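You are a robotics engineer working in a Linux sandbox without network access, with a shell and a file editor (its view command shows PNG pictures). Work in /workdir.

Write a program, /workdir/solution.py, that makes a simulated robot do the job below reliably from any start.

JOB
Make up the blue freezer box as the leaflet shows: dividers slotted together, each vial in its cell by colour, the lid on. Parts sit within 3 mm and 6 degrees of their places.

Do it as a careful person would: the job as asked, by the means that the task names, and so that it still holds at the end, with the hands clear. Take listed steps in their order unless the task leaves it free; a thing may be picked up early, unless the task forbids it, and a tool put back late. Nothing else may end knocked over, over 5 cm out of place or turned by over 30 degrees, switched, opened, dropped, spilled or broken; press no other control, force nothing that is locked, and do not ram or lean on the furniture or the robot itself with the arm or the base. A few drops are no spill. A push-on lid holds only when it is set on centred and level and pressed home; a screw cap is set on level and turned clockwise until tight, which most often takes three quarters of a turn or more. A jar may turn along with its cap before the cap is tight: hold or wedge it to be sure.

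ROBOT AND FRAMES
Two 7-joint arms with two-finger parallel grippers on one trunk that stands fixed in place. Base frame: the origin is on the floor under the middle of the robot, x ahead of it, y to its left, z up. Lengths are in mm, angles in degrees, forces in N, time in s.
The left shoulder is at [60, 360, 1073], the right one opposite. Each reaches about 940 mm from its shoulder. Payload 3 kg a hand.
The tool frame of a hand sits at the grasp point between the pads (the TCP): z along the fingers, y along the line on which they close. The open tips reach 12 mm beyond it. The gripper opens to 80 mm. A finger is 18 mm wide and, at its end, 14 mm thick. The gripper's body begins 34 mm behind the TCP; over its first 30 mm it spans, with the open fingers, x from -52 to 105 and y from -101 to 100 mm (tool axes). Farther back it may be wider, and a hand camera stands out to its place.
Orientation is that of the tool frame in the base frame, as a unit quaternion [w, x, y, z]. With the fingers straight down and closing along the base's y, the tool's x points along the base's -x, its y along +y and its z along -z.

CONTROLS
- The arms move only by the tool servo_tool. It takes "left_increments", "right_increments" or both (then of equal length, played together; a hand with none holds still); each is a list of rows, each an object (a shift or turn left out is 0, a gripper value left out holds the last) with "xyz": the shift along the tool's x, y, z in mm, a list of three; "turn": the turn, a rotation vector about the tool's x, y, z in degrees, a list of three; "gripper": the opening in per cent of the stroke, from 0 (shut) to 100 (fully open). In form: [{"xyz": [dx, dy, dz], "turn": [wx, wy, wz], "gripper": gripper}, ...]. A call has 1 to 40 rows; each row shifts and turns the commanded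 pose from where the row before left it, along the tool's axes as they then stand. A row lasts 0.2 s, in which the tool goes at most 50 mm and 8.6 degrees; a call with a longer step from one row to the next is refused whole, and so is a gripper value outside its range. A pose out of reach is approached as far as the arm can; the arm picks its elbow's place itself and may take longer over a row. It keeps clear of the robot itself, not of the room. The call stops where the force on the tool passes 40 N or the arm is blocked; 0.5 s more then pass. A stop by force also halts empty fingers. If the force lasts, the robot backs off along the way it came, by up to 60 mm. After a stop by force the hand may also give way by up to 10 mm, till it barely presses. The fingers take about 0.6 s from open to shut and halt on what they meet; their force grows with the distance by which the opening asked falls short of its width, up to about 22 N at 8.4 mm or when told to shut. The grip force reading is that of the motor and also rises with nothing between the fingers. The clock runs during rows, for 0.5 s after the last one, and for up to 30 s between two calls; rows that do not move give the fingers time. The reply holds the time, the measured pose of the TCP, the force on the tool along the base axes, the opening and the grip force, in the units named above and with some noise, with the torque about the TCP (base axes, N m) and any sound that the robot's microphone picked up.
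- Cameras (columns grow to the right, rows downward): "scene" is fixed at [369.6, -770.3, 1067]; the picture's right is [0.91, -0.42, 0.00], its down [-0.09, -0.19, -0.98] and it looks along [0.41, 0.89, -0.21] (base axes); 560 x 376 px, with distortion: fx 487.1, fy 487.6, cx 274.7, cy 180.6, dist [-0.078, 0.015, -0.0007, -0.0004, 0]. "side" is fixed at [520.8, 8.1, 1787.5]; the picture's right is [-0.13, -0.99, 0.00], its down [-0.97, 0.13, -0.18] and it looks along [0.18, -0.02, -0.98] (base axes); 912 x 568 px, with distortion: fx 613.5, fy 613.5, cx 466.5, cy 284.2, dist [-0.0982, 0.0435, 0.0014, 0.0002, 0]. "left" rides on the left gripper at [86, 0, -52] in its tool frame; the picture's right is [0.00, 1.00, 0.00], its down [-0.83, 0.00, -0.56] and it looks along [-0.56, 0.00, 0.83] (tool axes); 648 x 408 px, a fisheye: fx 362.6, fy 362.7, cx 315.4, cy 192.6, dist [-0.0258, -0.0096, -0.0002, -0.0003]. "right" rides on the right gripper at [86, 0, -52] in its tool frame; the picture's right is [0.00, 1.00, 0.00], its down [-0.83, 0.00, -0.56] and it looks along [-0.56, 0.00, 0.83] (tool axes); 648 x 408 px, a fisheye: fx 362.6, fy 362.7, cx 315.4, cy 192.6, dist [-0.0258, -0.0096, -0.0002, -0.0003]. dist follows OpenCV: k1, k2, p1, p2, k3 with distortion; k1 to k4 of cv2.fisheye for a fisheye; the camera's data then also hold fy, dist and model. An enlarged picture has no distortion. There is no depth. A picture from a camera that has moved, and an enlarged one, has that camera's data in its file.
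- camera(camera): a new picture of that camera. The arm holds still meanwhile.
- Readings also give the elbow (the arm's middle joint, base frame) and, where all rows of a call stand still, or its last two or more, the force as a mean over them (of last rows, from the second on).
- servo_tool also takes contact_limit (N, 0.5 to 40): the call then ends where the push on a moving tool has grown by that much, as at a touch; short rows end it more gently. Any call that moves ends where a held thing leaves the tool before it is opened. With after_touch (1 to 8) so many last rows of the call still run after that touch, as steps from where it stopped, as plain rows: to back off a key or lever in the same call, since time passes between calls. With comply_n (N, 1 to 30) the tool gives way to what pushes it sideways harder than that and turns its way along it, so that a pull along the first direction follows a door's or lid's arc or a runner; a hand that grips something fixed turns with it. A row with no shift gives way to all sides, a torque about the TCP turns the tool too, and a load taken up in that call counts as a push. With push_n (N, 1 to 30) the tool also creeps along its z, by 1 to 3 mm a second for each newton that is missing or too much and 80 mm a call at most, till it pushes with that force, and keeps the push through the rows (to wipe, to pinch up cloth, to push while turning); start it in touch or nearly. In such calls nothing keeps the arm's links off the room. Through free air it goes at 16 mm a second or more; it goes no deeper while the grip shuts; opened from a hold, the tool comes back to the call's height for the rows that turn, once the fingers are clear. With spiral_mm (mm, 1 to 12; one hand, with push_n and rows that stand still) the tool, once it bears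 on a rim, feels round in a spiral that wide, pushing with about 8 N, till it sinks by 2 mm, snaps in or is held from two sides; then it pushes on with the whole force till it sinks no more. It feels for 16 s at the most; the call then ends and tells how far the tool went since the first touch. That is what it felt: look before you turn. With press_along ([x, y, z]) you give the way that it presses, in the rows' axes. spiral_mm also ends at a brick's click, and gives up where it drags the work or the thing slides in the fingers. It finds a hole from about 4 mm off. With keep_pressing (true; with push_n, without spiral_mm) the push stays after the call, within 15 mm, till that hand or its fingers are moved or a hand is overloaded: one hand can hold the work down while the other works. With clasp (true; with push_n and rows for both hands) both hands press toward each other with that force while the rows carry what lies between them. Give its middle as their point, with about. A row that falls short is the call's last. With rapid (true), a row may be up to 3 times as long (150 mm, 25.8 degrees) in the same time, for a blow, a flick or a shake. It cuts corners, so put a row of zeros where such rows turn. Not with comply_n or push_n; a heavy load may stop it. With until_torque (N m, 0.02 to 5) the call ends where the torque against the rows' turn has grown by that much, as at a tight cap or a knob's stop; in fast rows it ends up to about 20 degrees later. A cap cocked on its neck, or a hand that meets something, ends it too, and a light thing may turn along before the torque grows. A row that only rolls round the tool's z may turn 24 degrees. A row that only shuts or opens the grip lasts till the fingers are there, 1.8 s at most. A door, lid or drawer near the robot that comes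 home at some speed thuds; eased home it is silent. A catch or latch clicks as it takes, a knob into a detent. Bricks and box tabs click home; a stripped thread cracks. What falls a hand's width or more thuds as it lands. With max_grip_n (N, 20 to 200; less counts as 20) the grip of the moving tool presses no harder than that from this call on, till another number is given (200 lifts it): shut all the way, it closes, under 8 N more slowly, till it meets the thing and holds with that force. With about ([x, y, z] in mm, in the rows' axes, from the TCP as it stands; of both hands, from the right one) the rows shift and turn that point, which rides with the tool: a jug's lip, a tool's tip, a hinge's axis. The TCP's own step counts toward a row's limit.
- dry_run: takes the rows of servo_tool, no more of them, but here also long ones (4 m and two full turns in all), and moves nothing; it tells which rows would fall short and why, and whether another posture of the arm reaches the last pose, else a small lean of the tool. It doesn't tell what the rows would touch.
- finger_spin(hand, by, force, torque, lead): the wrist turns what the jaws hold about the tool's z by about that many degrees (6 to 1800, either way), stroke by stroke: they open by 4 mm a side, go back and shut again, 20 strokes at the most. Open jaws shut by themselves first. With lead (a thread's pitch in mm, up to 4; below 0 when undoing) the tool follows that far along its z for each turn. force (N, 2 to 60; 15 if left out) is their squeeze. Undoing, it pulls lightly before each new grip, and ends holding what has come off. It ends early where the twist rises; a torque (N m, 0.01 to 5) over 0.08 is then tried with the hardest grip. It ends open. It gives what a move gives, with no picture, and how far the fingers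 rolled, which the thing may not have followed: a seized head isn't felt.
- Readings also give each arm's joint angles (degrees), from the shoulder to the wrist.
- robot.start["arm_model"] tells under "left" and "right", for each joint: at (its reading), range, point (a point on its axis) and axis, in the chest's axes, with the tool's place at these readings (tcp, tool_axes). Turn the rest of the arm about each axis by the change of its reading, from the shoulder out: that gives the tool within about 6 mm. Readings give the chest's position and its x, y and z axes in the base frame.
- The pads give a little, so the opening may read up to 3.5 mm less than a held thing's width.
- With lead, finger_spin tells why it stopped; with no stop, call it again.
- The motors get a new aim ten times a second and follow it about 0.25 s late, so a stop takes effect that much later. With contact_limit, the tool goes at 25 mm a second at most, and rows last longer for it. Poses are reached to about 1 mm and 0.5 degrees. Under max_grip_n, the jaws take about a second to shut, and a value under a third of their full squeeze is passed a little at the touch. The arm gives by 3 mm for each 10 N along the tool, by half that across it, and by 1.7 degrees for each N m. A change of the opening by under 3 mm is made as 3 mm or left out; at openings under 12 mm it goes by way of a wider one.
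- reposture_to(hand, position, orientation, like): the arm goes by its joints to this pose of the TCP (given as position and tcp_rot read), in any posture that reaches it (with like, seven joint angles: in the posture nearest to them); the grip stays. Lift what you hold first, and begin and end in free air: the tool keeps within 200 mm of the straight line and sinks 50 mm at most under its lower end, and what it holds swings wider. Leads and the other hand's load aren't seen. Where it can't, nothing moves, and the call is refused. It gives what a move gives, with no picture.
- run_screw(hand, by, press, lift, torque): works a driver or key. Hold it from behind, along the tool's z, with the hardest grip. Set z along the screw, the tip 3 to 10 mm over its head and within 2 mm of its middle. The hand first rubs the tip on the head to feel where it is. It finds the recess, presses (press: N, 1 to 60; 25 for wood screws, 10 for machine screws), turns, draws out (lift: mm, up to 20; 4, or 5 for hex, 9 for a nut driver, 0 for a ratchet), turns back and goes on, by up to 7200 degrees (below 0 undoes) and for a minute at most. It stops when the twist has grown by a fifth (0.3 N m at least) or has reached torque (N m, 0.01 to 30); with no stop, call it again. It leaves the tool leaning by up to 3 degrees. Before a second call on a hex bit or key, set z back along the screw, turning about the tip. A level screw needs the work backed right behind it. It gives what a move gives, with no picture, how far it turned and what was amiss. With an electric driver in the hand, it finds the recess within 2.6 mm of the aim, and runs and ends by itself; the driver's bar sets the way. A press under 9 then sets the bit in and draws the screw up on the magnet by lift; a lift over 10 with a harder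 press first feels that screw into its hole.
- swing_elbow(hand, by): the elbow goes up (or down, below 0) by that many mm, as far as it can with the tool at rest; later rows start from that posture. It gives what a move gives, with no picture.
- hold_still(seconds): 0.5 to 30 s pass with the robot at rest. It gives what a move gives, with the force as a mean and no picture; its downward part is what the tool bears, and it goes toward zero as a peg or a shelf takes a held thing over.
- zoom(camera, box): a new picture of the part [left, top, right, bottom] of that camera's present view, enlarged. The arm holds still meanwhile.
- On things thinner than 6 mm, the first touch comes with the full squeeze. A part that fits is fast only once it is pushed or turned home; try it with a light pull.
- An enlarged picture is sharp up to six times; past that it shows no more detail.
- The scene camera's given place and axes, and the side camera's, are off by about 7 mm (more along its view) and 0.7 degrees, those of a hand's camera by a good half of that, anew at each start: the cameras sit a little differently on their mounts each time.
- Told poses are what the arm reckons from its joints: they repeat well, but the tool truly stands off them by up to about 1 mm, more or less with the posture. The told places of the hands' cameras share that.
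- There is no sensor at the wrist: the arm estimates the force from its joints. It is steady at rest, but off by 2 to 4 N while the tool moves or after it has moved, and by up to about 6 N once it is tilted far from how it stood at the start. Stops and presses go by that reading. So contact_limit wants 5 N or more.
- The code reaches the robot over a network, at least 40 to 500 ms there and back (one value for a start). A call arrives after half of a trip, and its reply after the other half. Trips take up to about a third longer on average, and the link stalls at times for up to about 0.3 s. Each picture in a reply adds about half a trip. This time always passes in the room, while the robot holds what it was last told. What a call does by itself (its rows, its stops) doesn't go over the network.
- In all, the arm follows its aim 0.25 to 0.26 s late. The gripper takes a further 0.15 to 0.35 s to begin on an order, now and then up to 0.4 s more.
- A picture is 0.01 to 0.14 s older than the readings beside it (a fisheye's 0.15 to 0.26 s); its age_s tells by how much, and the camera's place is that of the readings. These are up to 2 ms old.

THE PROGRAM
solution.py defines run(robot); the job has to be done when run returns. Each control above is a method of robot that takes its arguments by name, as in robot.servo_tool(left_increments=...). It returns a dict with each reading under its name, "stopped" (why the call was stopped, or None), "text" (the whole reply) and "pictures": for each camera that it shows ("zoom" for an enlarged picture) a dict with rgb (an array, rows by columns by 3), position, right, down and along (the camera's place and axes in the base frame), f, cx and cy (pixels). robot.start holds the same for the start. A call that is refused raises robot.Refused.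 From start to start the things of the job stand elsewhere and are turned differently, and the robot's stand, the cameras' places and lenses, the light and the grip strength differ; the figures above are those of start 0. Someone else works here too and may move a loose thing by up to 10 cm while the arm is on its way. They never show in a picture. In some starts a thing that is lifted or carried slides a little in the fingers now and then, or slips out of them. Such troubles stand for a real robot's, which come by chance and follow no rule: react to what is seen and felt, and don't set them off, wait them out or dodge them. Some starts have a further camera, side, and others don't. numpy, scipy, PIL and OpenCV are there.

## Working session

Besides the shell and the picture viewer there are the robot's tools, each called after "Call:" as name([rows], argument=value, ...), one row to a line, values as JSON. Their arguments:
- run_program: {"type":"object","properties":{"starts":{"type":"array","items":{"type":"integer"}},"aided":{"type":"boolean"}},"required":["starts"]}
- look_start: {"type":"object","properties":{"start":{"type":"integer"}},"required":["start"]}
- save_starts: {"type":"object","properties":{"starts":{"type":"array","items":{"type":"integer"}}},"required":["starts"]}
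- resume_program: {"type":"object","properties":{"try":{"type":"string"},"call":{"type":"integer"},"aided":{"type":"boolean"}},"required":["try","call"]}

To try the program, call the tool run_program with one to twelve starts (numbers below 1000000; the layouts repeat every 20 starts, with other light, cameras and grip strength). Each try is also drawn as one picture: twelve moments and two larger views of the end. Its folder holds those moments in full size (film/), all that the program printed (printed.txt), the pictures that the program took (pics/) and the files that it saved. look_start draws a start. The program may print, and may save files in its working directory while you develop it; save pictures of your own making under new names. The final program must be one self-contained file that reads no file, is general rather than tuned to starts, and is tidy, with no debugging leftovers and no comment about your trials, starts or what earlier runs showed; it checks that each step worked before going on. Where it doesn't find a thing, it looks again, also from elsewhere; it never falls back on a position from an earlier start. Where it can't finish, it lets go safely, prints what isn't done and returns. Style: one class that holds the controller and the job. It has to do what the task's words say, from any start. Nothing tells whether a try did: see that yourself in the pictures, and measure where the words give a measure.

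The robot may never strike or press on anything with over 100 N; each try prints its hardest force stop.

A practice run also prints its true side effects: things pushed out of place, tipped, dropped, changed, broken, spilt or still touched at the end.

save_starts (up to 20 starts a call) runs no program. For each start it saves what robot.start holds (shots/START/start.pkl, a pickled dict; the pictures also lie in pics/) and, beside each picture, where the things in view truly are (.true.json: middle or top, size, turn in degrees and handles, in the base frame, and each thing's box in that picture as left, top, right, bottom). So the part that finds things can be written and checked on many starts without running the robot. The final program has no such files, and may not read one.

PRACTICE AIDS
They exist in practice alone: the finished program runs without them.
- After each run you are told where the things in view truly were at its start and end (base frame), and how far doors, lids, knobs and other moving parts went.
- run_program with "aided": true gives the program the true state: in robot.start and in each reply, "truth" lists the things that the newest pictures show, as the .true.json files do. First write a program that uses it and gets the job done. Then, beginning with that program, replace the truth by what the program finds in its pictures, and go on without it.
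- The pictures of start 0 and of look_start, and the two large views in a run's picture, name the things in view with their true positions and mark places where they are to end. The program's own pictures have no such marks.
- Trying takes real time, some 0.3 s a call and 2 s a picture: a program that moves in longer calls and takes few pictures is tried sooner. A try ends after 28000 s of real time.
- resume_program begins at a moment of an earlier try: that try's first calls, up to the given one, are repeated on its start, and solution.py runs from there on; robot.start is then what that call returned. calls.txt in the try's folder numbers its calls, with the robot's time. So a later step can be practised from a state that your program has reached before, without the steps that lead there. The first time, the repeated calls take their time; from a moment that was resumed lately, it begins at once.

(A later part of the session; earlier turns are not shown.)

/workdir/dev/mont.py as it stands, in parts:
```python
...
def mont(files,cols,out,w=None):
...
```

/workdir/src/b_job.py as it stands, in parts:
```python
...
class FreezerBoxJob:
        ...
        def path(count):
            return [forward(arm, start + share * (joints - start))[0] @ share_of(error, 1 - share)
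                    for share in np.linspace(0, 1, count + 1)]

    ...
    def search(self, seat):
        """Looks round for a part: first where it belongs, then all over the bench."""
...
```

Call:
run_program(starts=[100,101,102,104,105,106,107,109,110,112,115,118], aided=true)

```text
start 100: the program ran to its end; ended at 1060 s after 719 calls; force stops 0; side effects: none; picture: runs/025_start100/film.png
truly, at the start (base frame, mm): long divider middle [762.0, 241.0, 770.0], turned -94.0 degrees; long divider middle [800.0, 239.0, 770.0], turned -94.0 degrees; short divider middle [683.0, 292.0, 770.0], turned -94.0 degrees; short divider middle [677.0, 202.0, 770.0], turned -94.0 degrees; short divider middle [723.0, 289.0, 770.0], turned -94.0 degrees; short divider middle [717.0, 199.0, 770.0], turned -94.0 degrees; red vial middle [687.0, -163.0, 781.0], turned -88.0 degrees; yellow vial middle [689.0, -203.0, 781.0], turned -88.0 degrees; purple vial middle [690.0, -243.0, 781.0], turned -88.0 degrees; green vial middle [648.0, -262.0, 771.0], turned 117.0 degrees; purple vial middle [726.0, -182.0, 781.0], turned -88.0 degrees; red vial middle [727.0, -222.0, 781.0], turned -88.0 degrees; yellow vial middle [729.0, -262.0, 781.0], turned -88.0 degrees; box lid middle [807.0, -219.0, 783.0], turned -88.0 degrees; divider board middle [730.0, 243.0, 751.0], turned -94.0 degrees; vial board middle [755.0, -221.0, 755.0], turned -88.0 degrees
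truly, at the end (base frame, mm): long divider middle [757.0, 1.0, 782.0], turned -90.0 degrees; long divider middle [780.0, 1.0, 782.0], turned -90.0 degrees; short divider middle [769.0, 12.0, 782.0], turned 0.0 degrees; short divider middle [769.0, -10.0, 782.0], turned 0.0 degrees; short divider middle [769.0, 34.0, 782.0], turned -180.0 degrees; short divider middle [769.0, -33.0, 782.0], turned 0.0 degrees; red vial middle [790.0, 23.0, 793.0], turned -81.0 degrees; yellow vial middle [768.0, 45.0, 793.0], turned -77.0 degrees; purple vial middle [747.0, 23.0, 793.0], turned -101.0 degrees; green vial middle [769.0, 1.0, 793.0], turned -157.0 degrees; purple vial middle [791.0, -20.0, 793.0], turned -98.0 degrees; red vial middle [746.0, -19.0, 793.0], turned -96.0 degrees; yellow vial middle [770.0, -43.0, 793.0], turned -20.0 degrees; box lid middle [769.0, 0.0, 811.0], turned -90.0 degrees
der
Trying again: the short divider slipped from the fingers.
INJECT short divider
Trying again: the short divider slipped from the fingers.
INJECT short divider
Trying again: the short divider slipped from the fingers.
INJECT vial
Trying again: the red vial slipped from the fingers.
INJECT lid
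Trying again: the lid slipped from the fingers.
The freezer box is made up.
real 1690 cpu 124 sim 1060.4

start 101: the program ran to its end; ended at 872 s after 566 calls; force stops 0; side effects: none; picture: runs/025_start101/film.png
truly, at the start (base frame, mm): long divider middle [616.0, 287.0, 770.0], turned -85.0 degrees; long divider middle [654.0, 291.0, 770.0], turned -85.0 degrees; short divider middle [530.0, 325.0, 770.0], turned -85.0 degrees; short divider middle [538.0, 235.0, 770.0], turned -85.0 degrees; short divider middle [570.0, 328.0, 770.0], turned -85.0 degrees; short divider middle [578.0, 239.0, 770.0], turned -85.0 degrees; red vial middle [546.0, -88.0, 781.0], turned -95.0 degrees; yellow vial middle [543.0, -128.0, 781.0], turned -95.0 degrees; purple vial middle [539.0, -168.0, 781.0], turned -95.0 degrees; green vial middle [535.0, -207.0, 781.0], turned -95.0 degrees; purple vial middle [582.0, -111.0, 781.0], turned -95.0 degrees; red vial middle [579.0, -151.0, 781.0], turned -95.0 degrees; yellow vial middle [494.0, -189.0, 771.0], turned 150.0 degrees; box lid middle [658.0, -159.0, 783.0], turned -95.0 degrees; vial board middle [606.0, -154.0, 755.0], turned -95.0 degrees; divider board middle [584.0, 285.0, 751.0], turned -85.0 degrees
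truly, at the end (base frame, mm): long divider middle [629.0, 50.0, 782.0], turned -89.0 degrees; long divider middle [606.0, 50.0, 782.0], turned -89.0 degrees; short divider middle [618.0, 16.0, 782.0], turned 1.0 degrees; short divider middle [618.0, 39.0, 782.0], turned -179.0 degrees; short divider middle [618.0, 61.0, 782.0], turned 1.0 degrees; short divider middle [618.0, 83.0, 782.0], turned 1.0 degrees; red vial middle [641.0, 72.0, 793.0], turned -77.0 degrees; yellow vial middle [617.0, 94.0, 793.0], turned -75.0 degrees; purple vial middle [595.0, 71.0, 793.0], turned -26.0 degrees; green vial middle [618.0, 50.0, 793.0], turned -53.0 degrees; purple vial middle [641.0, 27.0, 793.0], turned -97.0 degrees; red vial middle [632.0, -52.0, 748.0], turned 106.0 degrees; yellow vial middle [619.0, 5.0, 793.0], turned 164.0 degrees; box lid middle [658.0, -159.0, 783.0], turned -95.0 degrees; divider board middle [584.0, 285.0, 751.0], turned -85.0 degrees; vial board middle [606.0, -154.0, 755.0], turned -95.0 degrees
INJECT short divider
Trying again: the short divider slipped from the fingers.
Trying again: the short divider slipped from the fingers.
INJECT vial
Trying again: the red vial slipped from the fingers.
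Giving up: no way to bring a red vial to its seat.
Not in place: red vial, lid.
real 1563 cpu 308 sim 871.7

start 102: the program ran to its end; ended at 1226 s after 727 calls; force stops 0; side effects: none; picture: runs/025_start102/film.png
truly, at the start (base frame, mm): long divider middle [701.0, 332.0, 770.0], turned -66.0 degrees; long divider middle [736.0, 348.0, 770.0], turned -66.0 degrees; short divider middle [608.0, 340.0, 770.0], turned -66.0 degrees; short divider middle [644.0, 258.0, 770.0], turned -66.0 degrees; short divider middle [645.0, 356.0, 770.0], turned -66.0 degrees; short divider middle [681.0, 274.0, 770.0], turned -66.0 degrees; red vial middle [632.0, -70.0, 781.0], turned -90.0 degrees; yellow vial middle [632.0, -110.0, 781.0], turned -90.0 degrees; purple vial middle [632.0, -150.0, 781.0], turned -90.0 degrees; green vial middle [597.0, -259.0, 748.0], turned -3.0 degrees; purple vial middle [670.0, -90.0, 781.0], turned -90.0 degrees; red vial middle [670.0, -130.0, 781.0], turned -90.0 degrees; yellow vial middle [670.0, -170.0, 781.0], turned -90.0 degrees; box lid middle [763.0, -147.0, 783.0], turned -21.0 degrees; vial board middle [698.0, -130.0, 755.0], turned -90.0 degrees; divider board middle [672.0, 319.0, 751.0], turned -66.0 degrees
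truly, at the end (base frame, mm): long divider middle [728.0, 100.0, 782.0], turned -90.0 degrees; long divider middle [706.0, 100.0, 782.0], turned -90.0 degrees; short divider middle [717.0, 66.0, 782.0], turned 0.0 degrees; short divider middle [718.0, 89.0, 782.0], turned 0.0 degrees; short divider middle [718.0, 134.0, 782.0], turned 0.0 degrees; short divider middle [717.0, 112.0, 782.0], turned 0.0 degrees; red vial middle [740.0, 122.0, 793.0], turned -61.0 degrees; yellow vial middle [718.0, 145.0, 793.0], turned -78.0 degrees; purple vial middle [695.0, 122.0, 793.0], turned -72.0 degrees; green vial middle [718.0, 101.0, 793.0], turned 166.0 degrees; purple vial middle [740.0, 78.0, 793.0], turned -16.0 degrees; red vial middle [696.0, 79.0, 793.0], turned -126.0 degrees; yellow vial middle [718.0, 56.0, 793.0], turned -150.0 degrees; box lid middle [717.0, 100.0, 811.0], turned 90.0 degrees; divider board middle [672.0, 319.0, 751.0], turned -66.0 degrees
INJECT short divider
Trying again: the short divider slipped from the fingers.
Trying again: the short divider slipped from the fingers.
Trying again: the green vial slipped from the fingers.
INJECT vial
Trying again: the red vial slipped from the fingers.
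INJECT lid
Trying again: the lid slipped from the fingers.
The freezer box is made up.
real 1997 cpu 206 sim 1226.4

start 104: the program ran to its end; ended at 217 s after 133 calls; force stops 0; side effects: none; picture: runs/025_start104/film.png
truly, at the start (base frame, mm): long divider middle [681.0, 352.0, 770.0], turned -76.0 degrees; long divider middle [717.0, 361.0, 770.0], turned -76.0 degrees; short divider middle [590.0, 376.0, 770.0], turned -76.0 degrees; short divider middle [612.0, 289.0, 770.0], turned -76.0 degrees; short divider middle [629.0, 386.0, 770.0], turned -76.0 degrees; short divider middle [651.0, 298.0, 770.0], turned -76.0 degrees; red vial middle [607.0, -28.0, 771.0], turned 126.0 degrees; yellow vial middle [582.0, -110.0, 781.0], turned -90.0 degrees; purple vial middle [582.0, -150.0, 781.0], turned -90.0 degrees; green vial middle [517.0, -186.0, 748.0], turned 89.0 degrees; purple vial middle [620.0, -90.0, 781.0], turned -90.0 degrees; red vial middle [620.0, -130.0, 781.0], turned -90.0 degrees; yellow vial middle [620.0, -170.0, 781.0], turned -90.0 degrees; box lid middle [685.0, -114.0, 783.0], turned -90.0 degrees; vial board middle [648.0, -130.0, 755.0], turned -90.0 degrees; freezer box middle [668.0, 100.0, 775.0], turned -90.0 degrees
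truly, at the end (base frame, mm): long divider middle [666.0, 310.0, 761.0], turned -76.0 degrees; long divider middle [679.0, 100.0, 782.0], turned -90.0 degrees; short divider middle [590.0, 376.0, 770.0], turned -76.0 degrees; short divider middle [612.0, 289.0, 770.0], turned -76.0 degrees; short divider middle [627.0, 385.0, 770.0], turned -76.0 degrees; short divider middle [649.0, 298.0, 770.0], turned -76.0 degrees; red vial middle [607.0, -28.0, 771.0], turned 126.0 degrees; yellow vial middle [582.0, -110.0, 781.0], turned -90.0 degrees; purple vial middle [582.0, -150.0, 781.0], turned -90.0 degrees; green vial middle [517.0, -186.0, 748.0], turned 89.0 degrees; purple vial middle [620.0, -90.0, 781.0], turned -90.0 degrees; red vial middle [620.0, -130.0, 781.0], turned -90.0 degrees; yellow vial middle [620.0, -170.0, 781.0], turned -90.0 degrees; box lid middle [685.0, -114.0, 783.0], turned -90.0 degrees; divider board middle [650.0, 344.0, 751.0], turned -76.0 degrees
INJECT long divider
Trying again: the long divider slipped from the fingers.
Giving up: no way to bring a long divider to its seat.
Not in place: long divider, short divider, short divider, short divider, short divider, red vial, purple vial, green vial, yellow vial, yellow vial, purple vial, red vial, lid.
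real 405 cpu 42 sim 216.6

start 105: the program ran to its end; ended at 283 s after 168 calls; force stops 0; side effects: none; picture: runs/025_start105/film.png
truly, at the start (base frame, mm): long divider middle [681.0, 345.0, 770.0], turned -82.0 degrees; long divider middle [718.0, 350.0, 770.0], turned -82.0 degrees; short divider middle [593.0, 378.0, 770.0], turned -82.0 degrees; short divider middle [605.0, 289.0, 770.0], turned -82.0 degrees; short divider middle [633.0, 383.0, 770.0], turned -82.0 degrees; short divider middle [645.0, 294.0, 770.0], turned -82.0 degrees; red vial middle [596.0, -8.0, 748.0], turned 3.0 degrees; yellow vial middle [581.0, -108.0, 781.0], turned -87.0 degrees; purple vial middle [584.0, -148.0, 781.0], turned -87.0 degrees; green vial middle [586.0, -187.0, 781.0], turned -87.0 degrees; purple vial middle [618.0, -85.0, 781.0], turned -87.0 degrees; red vial middle [620.0, -125.0, 781.0], turned -87.0 degrees; yellow vial middle [538.0, -216.0, 771.0], turned 107.0 degrees; box lid middle [700.0, -121.0, 783.0], turned -87.0 degrees; vial board middle [648.0, -124.0, 755.0], turned -87.0 degrees; divider board middle [649.0, 340.0, 751.0], turned -82.0 degrees
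truly, at the end (base frame, mm): long divider middle [767.0, 99.0, 741.0], turned -68.0 degrees; long divider middle [679.0, 100.0, 782.0], turned -90.0 degrees; short divider middle [593.0, 378.0, 770.0], turned -82.0 degrees; short divider middle [605.0, 289.0, 770.0], turned -82.0 degrees; short divider middle [633.0, 383.0, 770.0], turned -82.0 degrees; short divider middle [645.0, 294.0, 770.0], turned -82.0 degrees; red vial middle [596.0, -8.0, 748.0], turned 3.0 degrees; yellow vial middle [581.0, -108.0, 781.0], turned -87.0 degrees; purple vial middle [584.0, -148.0, 781.0], turned -87.0 degrees; green vial middle [586.0, -187.0, 781.0], turned -87.0 degrees; purple vial middle [618.0, -85.0, 781.0], turned -87.0 degrees; red vial middle [620.0, -125.0, 781.0], turned -87.0 degrees; yellow vial middle [538.0, -216.0, 771.0], turned 107.0 degrees; box lid middle [700.0, -121.0, 783.0], turned -87.0 degrees; divider board middle [649.0, 340.0, 751.0], turned -82.0 degrees
 divider
Trying again: the long divider slipped from the fingers.
INJECT long divider
Trying again: the long divider slipped from the fingers.
Giving up: no way to bring a long divider to its seat.
Not in place: long divider, short divider, short divider, short divider, short divider, red vial, purple vial, green vial, yellow vial, yellow vial, purple vial, red vial, lid.
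real 508 cpu 68 sim 283.1

start 106: the program ran to its end; ended at 1362 s after 846 calls; force stops 0; side effects: none; picture: runs/025_start106/film.png
truly, at the start (base frame, mm): long divider middle [661.0, 241.0, 770.0], turned -82.0 degrees; long divider middle [699.0, 246.0, 770.0], turned -82.0 degrees; short divider middle [574.0, 273.0, 770.0], turned -82.0 degrees; short divider middle [587.0, 184.0, 770.0], turned -82.0 degrees; short divider middle [613.0, 279.0, 770.0], turned -82.0 degrees; short divider middle [626.0, 190.0, 770.0], turned -82.0 degrees; red vial middle [643.0, -119.0, 753.0], turned 31.0 degrees; yellow vial middle [598.0, -208.0, 781.0], turned -93.0 degrees; purple vial middle [596.0, -248.0, 781.0], turned -93.0 degrees; green vial middle [594.0, -288.0, 781.0], turned -93.0 degrees; purple vial middle [637.0, -190.0, 781.0], turned -93.0 degrees; red vial middle [635.0, -230.0, 781.0], turned -93.0 degrees; yellow vial middle [524.0, -251.0, 748.0], turned 90.0 degrees; box lid middle [715.0, -235.0, 783.0], turned -93.0 degrees; divider board middle [630.0, 236.0, 751.0], turned -82.0 degrees; vial board middle [663.0, -232.0, 755.0], turned -93.0 degrees
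truly, at the end (base frame, mm): long divider middle [656.0, 1.0, 782.0], turned 90.0 degrees; long divider middle [679.0, 1.0, 782.0], turned -90.0 degrees; short divider middle [667.0, 12.0, 782.0], turned 0.0 degrees; short divider middle [668.0, -11.0, 782.0], turned 0.0 degrees; short divider middle [668.0, -33.0, 782.0], turned 0.0 degrees; short divider middle [667.0, 34.0, 782.0], turned 0.0 degrees; red vial middle [646.0, -21.0, 793.0], turned -123.0 degrees; yellow vial middle [667.0, 46.0, 793.0], turned -148.0 degrees; purple vial middle [646.0, 22.0, 793.0], turned -13.0 degrees; green vial middle [667.0, 1.0, 793.0], turned -139.0 degrees; purple vial middle [690.0, -20.0, 793.0], turned -80.0 degrees; red vial middle [690.0, 22.0, 793.0], turned -89.0 degrees; yellow vial middle [666.0, -47.0, 794.0], turned 12.0 degrees; box lid middle [674.0, -104.0, 804.0], turned -103.0 degrees; divider board middle [631.0, 236.0, 751.0], turned -81.0 degrees; vial board middle [663.0, -232.0, 755.0], turned -93.0 degrees
ng divider slipped from the fingers.
INJECT long divider
Trying again: the long divider slipped from the fingers.
INJECT short divider
Trying again: the short divider slipped from the fingers.
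INJECT vial
Trying again: the yellow vial slipped from the fingers.
INJECT lid
Trying again: the lid slipped from the fingers.
Giving up: no lid is to be seen.
Not in place: lid.
real 2253 cpu 248 sim 1361.5

start 107: the program ran to its end; ended at 205 s after 133 calls; force stops 0; side effects: none; picture: runs/025_start107/film.png
truly, at the start (base frame, mm): long divider middle [774.0, 189.0, 770.0], turned -80.0 degrees; long divider middle [812.0, 195.0, 770.0], turned -80.0 degrees; short divider middle [686.0, 219.0, 770.0], turned -80.0 degrees; short divider middle [701.0, 131.0, 770.0], turned -80.0 degrees; short divider middle [725.0, 226.0, 770.0], turned -80.0 degrees; short divider middle [740.0, 137.0, 770.0], turned -80.0 degrees; red vial middle [690.0, -213.0, 781.0], turned -98.0 degrees; yellow vial middle [685.0, -253.0, 781.0], turned -98.0 degrees; purple vial middle [679.0, -292.0, 781.0], turned -98.0 degrees; green vial middle [674.0, -332.0, 781.0], turned -98.0 degrees; purple vial middle [725.0, -238.0, 781.0], turned -98.0 degrees; red vial middle [720.0, -278.0, 781.0], turned -98.0 degrees; yellow vial middle [714.0, -317.0, 781.0], turned -98.0 degrees; box lid middle [799.0, -288.0, 783.0], turned -98.0 degrees; divider board middle [743.0, 183.0, 751.0], turned -80.0 degrees; freezer box middle [768.0, -50.0, 775.0], turned -90.0 degrees
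truly, at the end (base frame, mm): long divider middle [807.0, 157.0, 760.0], turned -81.0 degrees; long divider middle [779.0, -50.0, 782.0], turned -90.0 degrees; short divider middle [690.0, 220.0, 770.0], turned -81.0 degrees; short divider middle [705.0, 132.0, 770.0], turned -81.0 degrees; short divider middle [730.0, 227.0, 770.0], turned -81.0 degrees; short divider middle [743.0, 138.0, 770.0], turned -81.0 degrees; red vial middle [690.0, -213.0, 781.0], turned -98.0 degrees; yellow vial middle [685.0, -253.0, 781.0], turned -98.0 degrees; purple vial middle [679.0, -292.0, 781.0], turned -98.0 degrees; green vial middle [674.0, -332.0, 781.0], turned -98.0 degrees; purple vial middle [725.0, -238.0, 781.0], turned -98.0 degrees; red vial middle [720.0, -278.0, 781.0], turned -98.0 degrees; yellow vial middle [714.0, -317.0, 781.0], turned -98.0 degrees; box lid middle [799.0, -288.0, 783.0], turned -98.0 degrees
INJECT long divider
Trying again: the long divider slipped from the fingers.
Giving up: no way to bring a long divider to its seat.
Not in place: long divider, short divider, short divider, short divider, short divider, red vial, purple vial, green vial, yellow vial, yellow vial, purple vial, red vial, lid.
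real 387 cpu 39 sim 205.0

start 109: the program ran to its end; ended at 728 s after 377 calls; force stops 0; side effects: none; picture: runs/025_start109/film.png
truly, at the start (base frame, mm): long divider middle [721.0, 188.0, 770.0], turned -77.0 degrees; long divider middle [758.0, 197.0, 770.0], turned -77.0 degrees; short divider middle [631.0, 212.0, 770.0], turned -77.0 degrees; short divider middle [652.0, 125.0, 770.0], turned -77.0 degrees; short divider middle [670.0, 222.0, 770.0], turned -77.0 degrees; short divider middle [691.0, 134.0, 770.0], turned -77.0 degrees; red vial middle [632.0, -220.0, 781.0], turned -90.0 degrees; yellow vial middle [632.0, -260.0, 781.0], turned -90.0 degrees; purple vial middle [632.0, -300.0, 781.0], turned -90.0 degrees; green vial middle [567.0, -323.0, 748.0], turned -14.0 degrees; purple vial middle [630.0, -184.0, 771.0], turned -137.0 degrees; red vial middle [670.0, -280.0, 781.0], turned -90.0 degrees; yellow vial middle [670.0, -320.0, 781.0], turned -90.0 degrees; box lid middle [750.0, -255.0, 783.0], turned -76.0 degrees; divider board middle [690.0, 180.0, 751.0], turned -77.0 degrees; freezer box middle [718.0, -50.0, 775.0], turned -90.0 degrees
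truly, at the end (base frame, mm): long divider middle [728.0, -50.0, 782.0], turned -90.0 degrees; long divider middle [705.0, -50.0, 782.0], turned -90.0 degrees; short divider middle [717.0, -39.0, 782.0], turned 0.0 degrees; short divider middle [717.0, -61.0, 782.0], turned 180.0 degrees; short divider middle [717.0, -84.0, 782.0], turned 180.0 degrees; short divider middle [523.0, 80.0, 741.0], turned 36.0 degrees; red vial middle [632.0, -220.0, 781.0], turned -90.0 degrees; yellow vial middle [632.0, -260.0, 781.0], turned -90.0 degrees; purple vial middle [632.0, -300.0, 781.0], turned -90.0 degrees; green vial middle [567.0, -323.0, 748.0], turned -14.0 degrees; purple vial middle [630.0, -184.0, 771.0], turned -137.0 degrees; red vial middle [670.0, -280.0, 781.0], turned -90.0 degrees; yellow vial middle [670.0, -320.0, 781.0], turned -90.0 degrees; box lid middle [750.0, -255.0, 783.0], turned -76.0 degrees; vial board middle [698.0, -280.0, 755.0], turned -90.0 degrees
rt divider
Trying again: the short divider slipped from the fingers.
Trying again: the fingers did not get hold of the short divider.
Trying again: the fingers did not get hold of the short divider.
Giving up: no way to bring a short divider to its seat.
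Not in place: short divider, red vial, purple vial, green vial, yellow vial, yellow vial, purple vial, red vial, lid.
real 1062 cpu 119 sim 728.1

start 110: the program ran to its end; ended at 233 s after 136 calls; force stops 0; side effects: none; picture: runs/025_start110/film.png
truly, at the start (base frame, mm): long divider middle [824.0, 403.0, 770.0], turned -84.0 degrees; long divider middle [862.0, 407.0, 770.0], turned -84.0 degrees; short divider middle [738.0, 440.0, 770.0], turned -84.0 degrees; short divider middle [746.0, 351.0, 770.0], turned -84.0 degrees; short divider middle [778.0, 444.0, 770.0], turned -84.0 degrees; short divider middle [786.0, 354.0, 770.0], turned -84.0 degrees; red vial middle [739.0, -7.0, 781.0], turned -79.0 degrees; yellow vial middle [747.0, -46.0, 781.0], turned -79.0 degrees; purple vial middle [755.0, -85.0, 781.0], turned -79.0 degrees; green vial middle [763.0, -125.0, 781.0], turned -79.0 degrees; purple vial middle [780.0, -19.0, 781.0], turned -79.0 degrees; red vial middle [788.0, -58.0, 781.0], turned -79.0 degrees; yellow vial middle [793.0, -152.0, 771.0], turned 170.0 degrees; box lid middle [867.0, -43.0, 783.0], turned -79.0 degrees; vial board middle [816.0, -53.0, 755.0], turned -79.0 degrees; freezer box middle [818.0, 150.0, 775.0], turned -90.0 degrees
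truly, at the end (base frame, mm): long divider middle [888.0, 282.0, 746.0], turned -136.0 degrees; long divider middle [830.0, 150.0, 782.0], turned -90.0 degrees; short divider middle [743.0, 440.0, 770.0], turned -84.0 degrees; short divider middle [750.0, 351.0, 770.0], turned -84.0 degrees; short divider middle [781.0, 444.0, 770.0], turned -84.0 degrees; short divider middle [791.0, 355.0, 770.0], turned -84.0 degrees; red vial middle [739.0, -7.0, 781.0], turned -79.0 degrees; yellow vial middle [747.0, -46.0, 781.0], turned -79.0 degrees; purple vial middle [755.0, -85.0, 781.0], turned -79.0 degrees; green vial middle [763.0, -125.0, 781.0], turned -79.0 degrees; purple vial middle [780.0, -19.0, 781.0], turned -79.0 degrees; red vial middle [788.0, -58.0, 781.0], turned -79.0 degrees; yellow vial middle [793.0, -152.0, 771.0], turned 170.0 degrees; box lid middle [867.0, -43.0, 783.0], turned -79.0 degrees
INJECT long divider
Trying again: the long divider slipped from the fingers.
Giving up: no way to bring a long divider to its seat.
Not in place: long divider, short divider, short divider, short divider, short divider, red vial, purple vial, green vial, yellow vial, yellow vial, purple vial, red vial, lid.
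real 430 cpu 55 sim 232.9

start 112: the program ran to its end; ended at 813 s after 483 calls; force stops 0; side effects: none; picture: runs/025_start112/film.png
truly, at the start (base frame, mm): long divider middle [780.0, 385.0, 770.0], turned -90.0 degrees; long divider middle [818.0, 385.0, 770.0], turned -90.0 degrees; short divider middle [698.0, 430.0, 770.0], turned -90.0 degrees; short divider middle [698.0, 340.0, 770.0], turned -90.0 degrees; short divider middle [738.0, 430.0, 770.0], turned -90.0 degrees; short divider middle [738.0, 340.0, 770.0], turned -90.0 degrees; red vial middle [682.0, -20.0, 781.0], turned -90.0 degrees; yellow vial middle [682.0, -60.0, 781.0], turned -90.0 degrees; purple vial middle [682.0, -100.0, 781.0], turned -90.0 degrees; green vial middle [682.0, -140.0, 781.0], turned -90.0 degrees; purple vial middle [744.0, 23.0, 771.0], turned -131.0 degrees; red vial middle [720.0, -80.0, 781.0], turned -90.0 degrees; yellow vial middle [720.0, -120.0, 781.0], turned -90.0 degrees; box lid middle [800.0, -80.0, 783.0], turned -90.0 degrees; vial board middle [748.0, -80.0, 755.0], turned -90.0 degrees; divider board middle [748.0, 385.0, 751.0], turned -90.0 degrees
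truly, at the end (base frame, mm): long divider middle [780.0, 150.0, 782.0], turned 90.0 degrees; long divider middle [757.0, 150.0, 782.0], turned 90.0 degrees; short divider middle [768.0, 138.0, 782.0], turned 180.0 degrees; short divider middle [769.0, 184.0, 782.0], turned 0.0 degrees; short divider middle [768.0, 161.0, 782.0], turned -180.0 degrees; short divider middle [768.0, 116.0, 782.0], turned 0.0 degrees; red vial middle [791.0, 173.0, 793.0], turned -57.0 degrees; yellow vial middle [682.0, -60.0, 781.0], turned -90.0 degrees; purple vial middle [682.0, -100.0, 781.0], turned -90.0 degrees; green vial middle [816.0, 31.0, 748.0], turned 126.0 degrees; purple vial middle [791.0, 128.0, 793.0], turned -137.0 degrees; red vial middle [720.0, -80.0, 781.0], turned -90.0 degrees; yellow vial middle [720.0, -120.0, 781.0], turned -90.0 degrees; box lid middle [800.0, -80.0, 783.0], turned -90.0 degrees
get hold of the long divider.
Trying again: the fingers did not get hold of the long divider.
INJECT short divider
Trying again: the short divider slipped from the fingers.
INJECT vial
Trying again: the green vial slipped from the fingers.
Giving up: no way to bring a green vial to its seat.
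Not in place: green vial, yellow vial, yellow vial, purple vial, red vial, lid.
real 1316 cpu 216 sim 813.0

start 115: the program ran to its end; ended at 252 s after 136 calls; force stops 0; side effects: none; picture: runs/025_start115/film.png
truly, at the start (base frame, mm): long divider middle [680.0, 285.0, 770.0], turned -90.0 degrees; long divider middle [718.0, 285.0, 770.0], turned -90.0 degrees; short divider middle [598.0, 330.0, 770.0], turned -90.0 degrees; short divider middle [598.0, 240.0, 770.0], turned -90.0 degrees; short divider middle [638.0, 330.0, 770.0], turned -90.0 degrees; short divider middle [638.0, 240.0, 770.0], turned -90.0 degrees; red vial middle [582.0, -120.0, 781.0], turned -90.0 degrees; yellow vial middle [582.0, -160.0, 781.0], turned -90.0 degrees; purple vial middle [582.0, -200.0, 781.0], turned -90.0 degrees; green vial middle [582.0, -240.0, 781.0], turned -90.0 degrees; purple vial middle [622.0, -85.0, 771.0], turned -76.0 degrees; red vial middle [620.0, -180.0, 781.0], turned -90.0 degrees; yellow vial middle [535.0, -218.0, 771.0], turned -76.0 degrees; box lid middle [700.0, -180.0, 783.0], turned -90.0 degrees; vial board middle [648.0, -180.0, 755.0], turned -90.0 degrees; divider board middle [648.0, 285.0, 751.0], turned -90.0 degrees
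truly, at the end (base frame, mm): long divider middle [663.0, 285.0, 759.0], turned -90.0 degrees; long divider middle [680.0, 50.0, 782.0], turned -90.0 degrees; short divider middle [598.0, 330.0, 770.0], turned -90.0 degrees; short divider middle [598.0, 240.0, 770.0], turned -90.0 degrees; short divider middle [638.0, 330.0, 770.0], turned -90.0 degrees; short divider middle [638.0, 240.0, 770.0], turned -90.0 degrees; red vial middle [582.0, -120.0, 781.0], turned -90.0 degrees; yellow vial middle [582.0, -160.0, 781.0], turned -90.0 degrees; purple vial middle [582.0, -200.0, 781.0], turned -90.0 degrees; green vial middle [582.0, -240.0, 781.0], turned -90.0 degrees; purple vial middle [622.0, -85.0, 771.0], turned -76.0 degrees; red vial middle [620.0, -180.0, 781.0], turned -90.0 degrees; yellow vial middle [535.0, -218.0, 771.0], turned -76.0 degrees; box lid middle [700.0, -180.0, 783.0], turned -90.0 degrees; divider board middle [648.0, 285.0, 751.0], turned -90.0 degrees; vial board middle [648.0, -180.0, 755.0], turned -90.0 degrees
INJECT long divider
Trying again: the long divider slipped from the fingers.
Giving up: no way to bring a long divider to its seat.
Not in place: long divider, short divider, short divider, short divider, short divider, red vial, purple vial, green vial, yellow vial, yellow vial, purple vial, red vial, lid.
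real 431 cpu 41 sim 252.3

start 118: the program ran to its end; ended at 872 s after 585 calls; force stops 0; side effects: none; picture: runs/025_start118/film.png
truly, at the start (base frame, mm): long divider middle [832.0, 295.0, 770.0], turned -62.0 degrees; long divider middle [865.0, 313.0, 770.0], turned -62.0 degrees; short divider middle [738.0, 297.0, 770.0], turned -62.0 degrees; short divider middle [780.0, 217.0, 770.0], turned -62.0 degrees; short divider middle [774.0, 316.0, 770.0], turned -62.0 degrees; short divider middle [816.0, 236.0, 770.0], turned -62.0 degrees; red vial middle [732.0, -120.0, 781.0], turned -90.0 degrees; yellow vial middle [732.0, -160.0, 781.0], turned -90.0 degrees; purple vial middle [732.0, -200.0, 781.0], turned -90.0 degrees; green vial middle [688.0, -222.0, 771.0], turned 8.0 degrees; purple vial middle [770.0, -140.0, 781.0], turned -90.0 degrees; red vial middle [770.0, -180.0, 781.0], turned -90.0 degrees; yellow vial middle [770.0, -220.0, 781.0], turned -90.0 degrees; box lid middle [861.0, -162.0, 783.0], turned -81.0 degrees; vial board middle [798.0, -180.0, 755.0], turned -90.0 degrees
truly, at the end (base frame, mm): long divider middle [829.0, 50.0, 782.0], turned -90.0 degrees; long divider middle [807.0, 50.0, 782.0], turned -90.0 degrees; short divider middle [818.0, 39.0, 782.0], turned 0.0 degrees; short divider middle [818.0, 61.0, 782.0], turned 0.0 degrees; short divider middle [818.0, 16.0, 782.0], turned 0.0 degrees; short divider middle [818.0, 83.0, 782.0], turned -180.0 degrees; red vial middle [840.0, 72.0, 793.0], turned -52.0 degrees; yellow vial middle [784.0, -52.0, 748.0], turned -59.0 degrees; purple vial middle [732.0, -200.0, 781.0], turned -90.0 degrees; green vial middle [819.0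, 50.0, 793.0], turned -84.0 degrees; purple vial middle [841.0, 27.0, 793.0], turned -121.0 degrees; red vial middle [770.0, -180.0, 781.0], turned -90.0 degrees; yellow vial middle [819.0, 94.0, 793.0], turned -165.0 degrees; box lid middle [861.0, -162.0, 783.0], turned -81.0 degrees
vider
Trying again: the short divider slipped from the fingers.
INJECT vial
Trying again: the red vial slipped from the fingers.
INJECT vial
Trying again: the green vial slipped from the fingers.
INJECT vial
Trying again: the yellow vial slipped from the fingers.
Giving up: no way to bring a yellow vial to its seat.
Not in place: yellow vial, purple vial, red vial, lid.
real 1576 cpu 290 sim 872.5
```

```bash
cd /workdir; ls runs/025_start104 runs/025_start104/film; cat dev/mont.py; cat dev/ctx.sh; python3 - <<'EOF'
import glob,cv2,os,sys
sys.path.insert(0,'dev')
from mont import mont
ims=[]
for s in (104,107,115,110,105,109):
    pics=sorted(glob.glob(f'runs/025_start{s}/pics/*_left.png')+glob.glob(f'runs/025_start{s}/pics/*_right.png'),key=lambda f:int(os.path.basename(f).split('_')[0]))
    for f in (pics[-3],pics[-1]):
        im=cv2.imread(f)[40:368,110:520].copy(); cv2.putText(im,str(s),(5,20),0,.7,(0,255,255),2); ims.append(im)
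mont(ims,4,'/tmp/m.png')
EOF
```

```text
runs/025_start104:
calls.txt
end.pkl
film
film.png
log.txt
pics
printed.txt
record.pkl
solution.py
stock101.pkl

runs/025_start104/film:
00_0s.png
01_20s.png
02_33s.png
03_52s.png
04_64s.png
05_83s.png
06_97s.png
07_122s.png
08_137s.png
09_167s.png
10_189s.png
11_217s.png
import sys,cv2,numpy as np
def mont(files,cols,out,w=None):
    ims=[cv2.imread(f) if isinstance(f,str) else f for f in files]
    ims=[i for i in ims if i is not None]
    if w: ims=[cv2.resize(i,(w,int(i.shape[0]*w/i.shape[1])),interpolation=cv2.INTER_AREA if w<i.shape[1] else cv2.INTER_CUBIC) for i in ims]
    H=max(i.shape[0] for i in ims);W=max(i.shape[1] for i in ims)
    rows=(len(ims)+cols-1)//cols
    M=np.zeros((rows*H,cols*W,3),np.uint8)
    for k,i in enumerate(ims): M[k//cols*H:k//cols*H+i.shape[0],k%cols*W:k%cols*W+i.shape[1]]=i
    cv2.imwrite(out,M)
if __name__=='__main__':
    mont(sys.argv[4:],int(sys.argv[2]),sys.argv[1],int(sys.argv[3]) or None)
#!/bin/bash
# ctx.sh RUN BEFORE [N] : lines before each trouble
grep -n -B$2 -E "^(Trying|Giving|Traceback)" runs/$1*/log.txt | cut -c1-190 | head -${3:-80}
```

View /tmp/m.png

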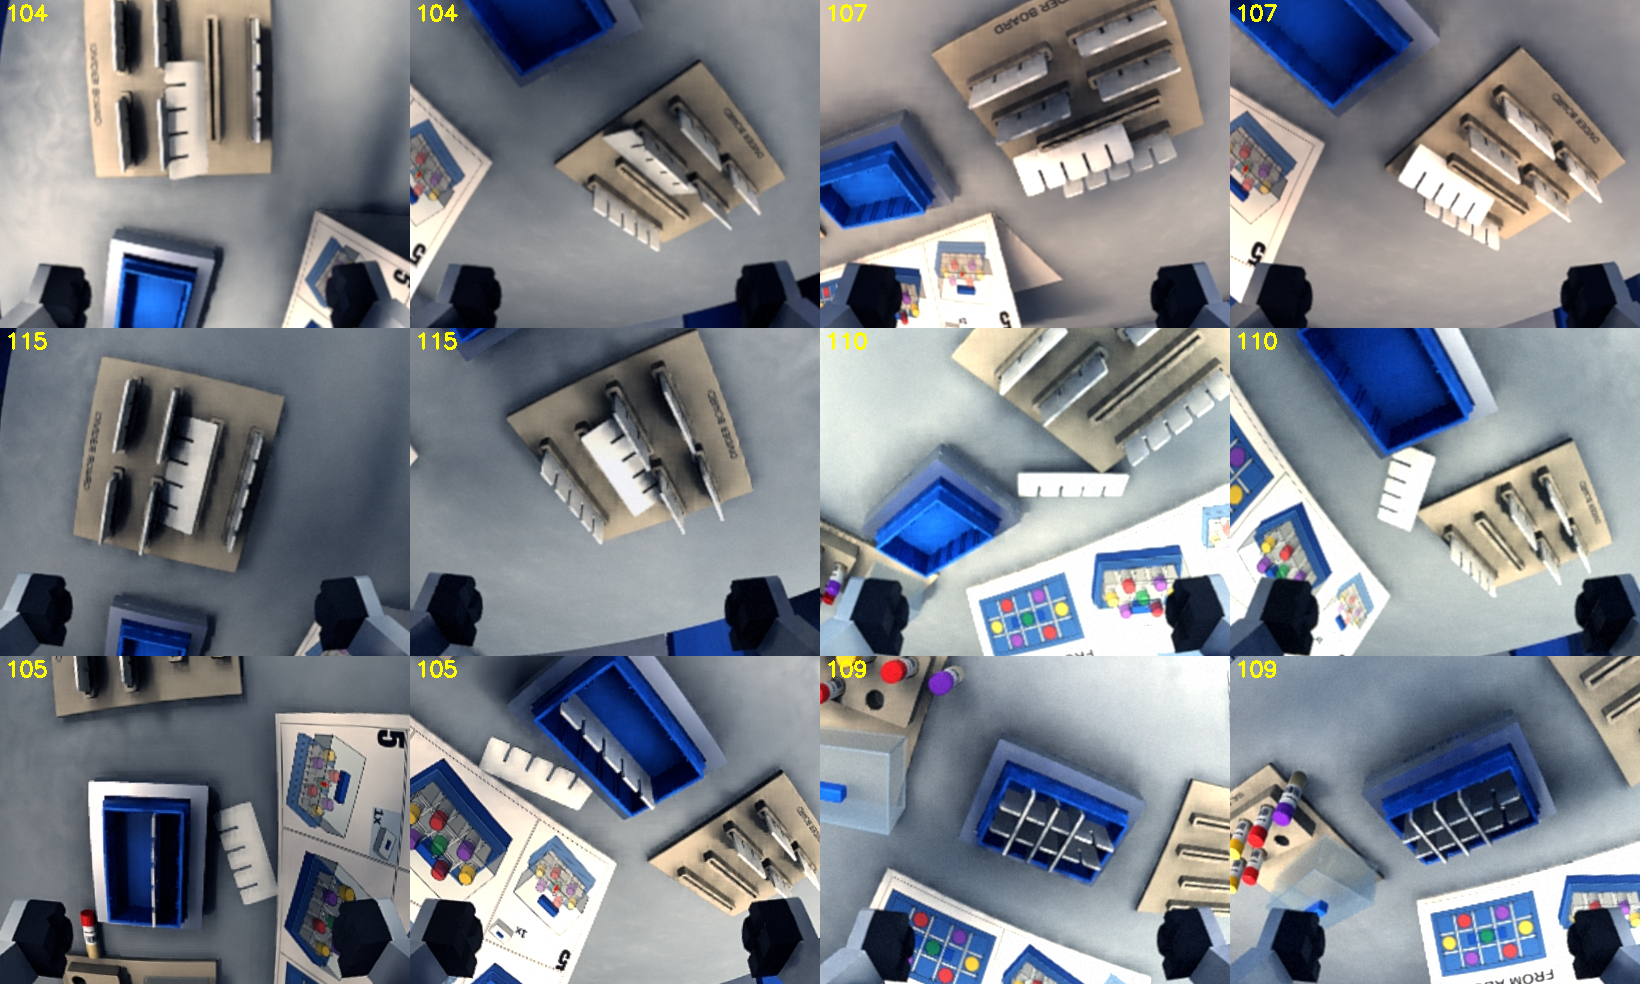

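```bash
cd /workdir; cat > dev/t48.py <<'EOF'
import glob,re,numpy as np
tot={}
for f in sorted(glob.glob('runs/01[4-9]*/log.txt')+glob.glob('runs/02*/log.txt')):
    L=open(f).read().split('\n')
    n=0; out=[]
    for i,l in enumerate(L):
        if ' fit pick ' in l: n+=1; kind=' '.join(l.split('fit pick')[1].split(' n=')[0].split()[-2:])
        if 'left the tool' in l: out.append(f"#{n} {kind} t={re.search(r't=([0-9.]+)',l)[1]}")
    if out: print(f[5:-8],out)
EOF
python3 dev/t48.py; ./dev/ctx.sh 025_start109 6 60 | tail -32
```

```text
014_start3 ['#17 blue lid t=903.5']
015_start31 ['#3 long divider t=176.9']
016_start41 ['#6 short divider t=445.1']
017_start65 ['#4 short divider t=264.1', '#6 short divider t=344.1']
018_start61 ['#5 short divider t=405.7']
018_start63 ['#5 short divider t=382.3', '#8 short divider t=678.4']
018_start77 ['#5 short divider t=293.1']
018_start95 ['#4 short divider t=358.5']
019_start31 ['#6 short divider t=327.4']
019_start41 ['#5 short divider t=341.2']
019_start61 ['#14 blue lid t=825.5']
019_start63 ['#9 green vial t=756.2']
019_start77 ['#4 short divider t=249.8']
021_start23 ['#6 short divider t=1057.5']
021_start39 ['#6 short divider t=371.2']
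024_start24 ['#4 short divider t=263.2']
024_start3 ['#1 long divider t=173.6', '#15 blue lid t=829.8']
024_start53 ['#3 short divider t=197.2']
025_start101 ['#6 short divider t=375.9']
025_start102 ['#7 short divider t=494.3', '#11 green vial t=699.1']
--
321-   [242] t=432.8 servo left [669.9, 222.6, 791.7] w 1.6 F [0.6, -0.5, 2.3]  
322-   [243] t=434.9 servo left [670.5, 223.1, 821.6] w 1.6 F [-0.2, -1.5, 0.2]  
323-   [244] t=436.4 servo left [669.6, 222.9, 879.7] w 1.6 F [0.2, -0.9, 0.3]  
324-   [245] t=439.5 servo left [724.3, 29.3, 880.3] w 7.6 F [0.6, 0.2, 0.8]  
325-   [246] t=441.1 servo left [724.0, 29.1, 880.4] w 0.0 F [0.2, -0.6, 1.5]  
326-INJECT short divider
327:Trying again: the short divider slipped from the fingers.
--
439-   [321] fit pick  short divider n=1 q=0.67 at [695.37 -27.89 779.74] yaw -89.1 lean 55.4 d [ 0.36 -0.94 -1.52] [ 0.   -1.58  1.23]
440-   [322] t=593.3 servo left [713.2, -26.1, 826.3] w 75.2 F [-0.6, -0.2, 0.8]  
441-   [323] t=596.2 servo left [713.9, -25.9, 804.5] w 75.2 F [3.1, 0.3, 2.7] {'contact_limit': 6} 
442-   [324] t=602.3 servo left [713.7, -26.2, 804.7] w 68.8 F [3.3, 0.5, 3.0]  
443-   [325] t=603.9 servo left [713.8, -26.2, 804.1] w 74.0 F [3.6, -0.2, 2.1]  
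444-   [326] t=606.0 servo left [712.9, -23.8, 853.3] w 74.0 F [0.1, 0.0, -1.2]  
445:Trying again: the fingers did not get hold of the short divider.
--
524-   [357] fit pick  short divider n=1 q=0.55 at [686.29 -72.32 800.92] yaw -90.5 lean 92.2 d [-0.26 -0.1  -4.2 ] [-0.07 -0.29  0.18]
525-   [358] t=683.0 servo right [707.0, -50.7, 832.0] w 50.0 F [-0.2, -0.1, -1.1]  
526-   [359] t=685.8 servo right [706.2, -50.1, 809.1] w 50.0 F [0.4, 1.2, 1.5] {'contact_limit': 6} 
527-   [360] t=687.5 servo right [708.5, -50.6, 811.3] w 36.0 F [4.7, 0.6, 0.1]  
528-   [361] t=689.5 servo right [708.5, -50.6, 810.9] w 50.4 F [0.0, 0.6, 0.7]  
529-   [362] t=691.6 servo right [707.9, -51.2, 858.3] w 50.4 F [-0.7, 0.8, -2.4]  
530:Trying again: the fingers did not get hold of the short divider.
--
564-   [376] fit find_stray_divider  short divider n=4 q=0.51 at [698.7  -12.76 764.63] yaw 1.4 lean 0.9 d [-7.96  3.13  0.38] [ 0.78 -0.37  1.33]
565-   [376] fit find_stray_divider  short divider n=4 q=0.52 at [698.24 -12.94 775.92] yaw 2.4 lean 3.0 d [-8.55  1.84  1.63] [ 2.89 -0.65  2.29]
566-   [376] fit find_stray_divider  short divider n=4 q=0.55 at [716.09 -15.37 765.19] yaw 1.5 lean 2.7 d [-0.32  2.31  0.9 ] [-2.7   0.17  1.41]
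567-   [376] fit find_stray_divider  short divider n=4 q=0.52 at [714.44 -15.92 768.83] yaw -0.1 lean 2.4 d [-0.77  0.4  -5.45] [-0.11  2.42 -0.17]
568-   [376] fit find_stray_divider  short divider n=4 q=0.53 at [721.72 -14.09 764.36] yaw -0.8 lean 2.3 d [-4.94  3.38  0.09] [-2.29 -0.37 -0.86]
569-   [376] fit find_stray_divider  short divider n=4 q=0.45 at [720.83 -16.28 778.8 ] yaw -1.7 lean 5.9 d [-6.11  3.01  4.39] [-5.78 -0.98 -1.81]
570:Giving up: no way to bring a short divider to its seat.
```

```bash
cd /workdir && ./build.sh && wc -l src/*.py solution.py && ls runs | tail -15 && cat build.sh
```

```text
1994 solution.py
   855 src/a_core.py
  1039 src/b_job.py
   100 src/z_dev.py
  1994 solution.py
  3988 total
024_start59
024_start63
024_start80
025_start100
025_start101
025_start102
025_start104
025_start105
025_start106
025_start107
025_start109
025_start110
025_start112
025_start115
025_start118
#!/bin/bash
cd /workdir
if [ "$1" = final ]; then cat src/a_core.py src/b_job.py > solution.py; else cat src/a_core.py src/b_job.py src/z_dev.py $1 > solution.py; fi
python3 -c "import ast;ast.parse(open('/workdir/solution.py').read())"; wc -l solution.py
```

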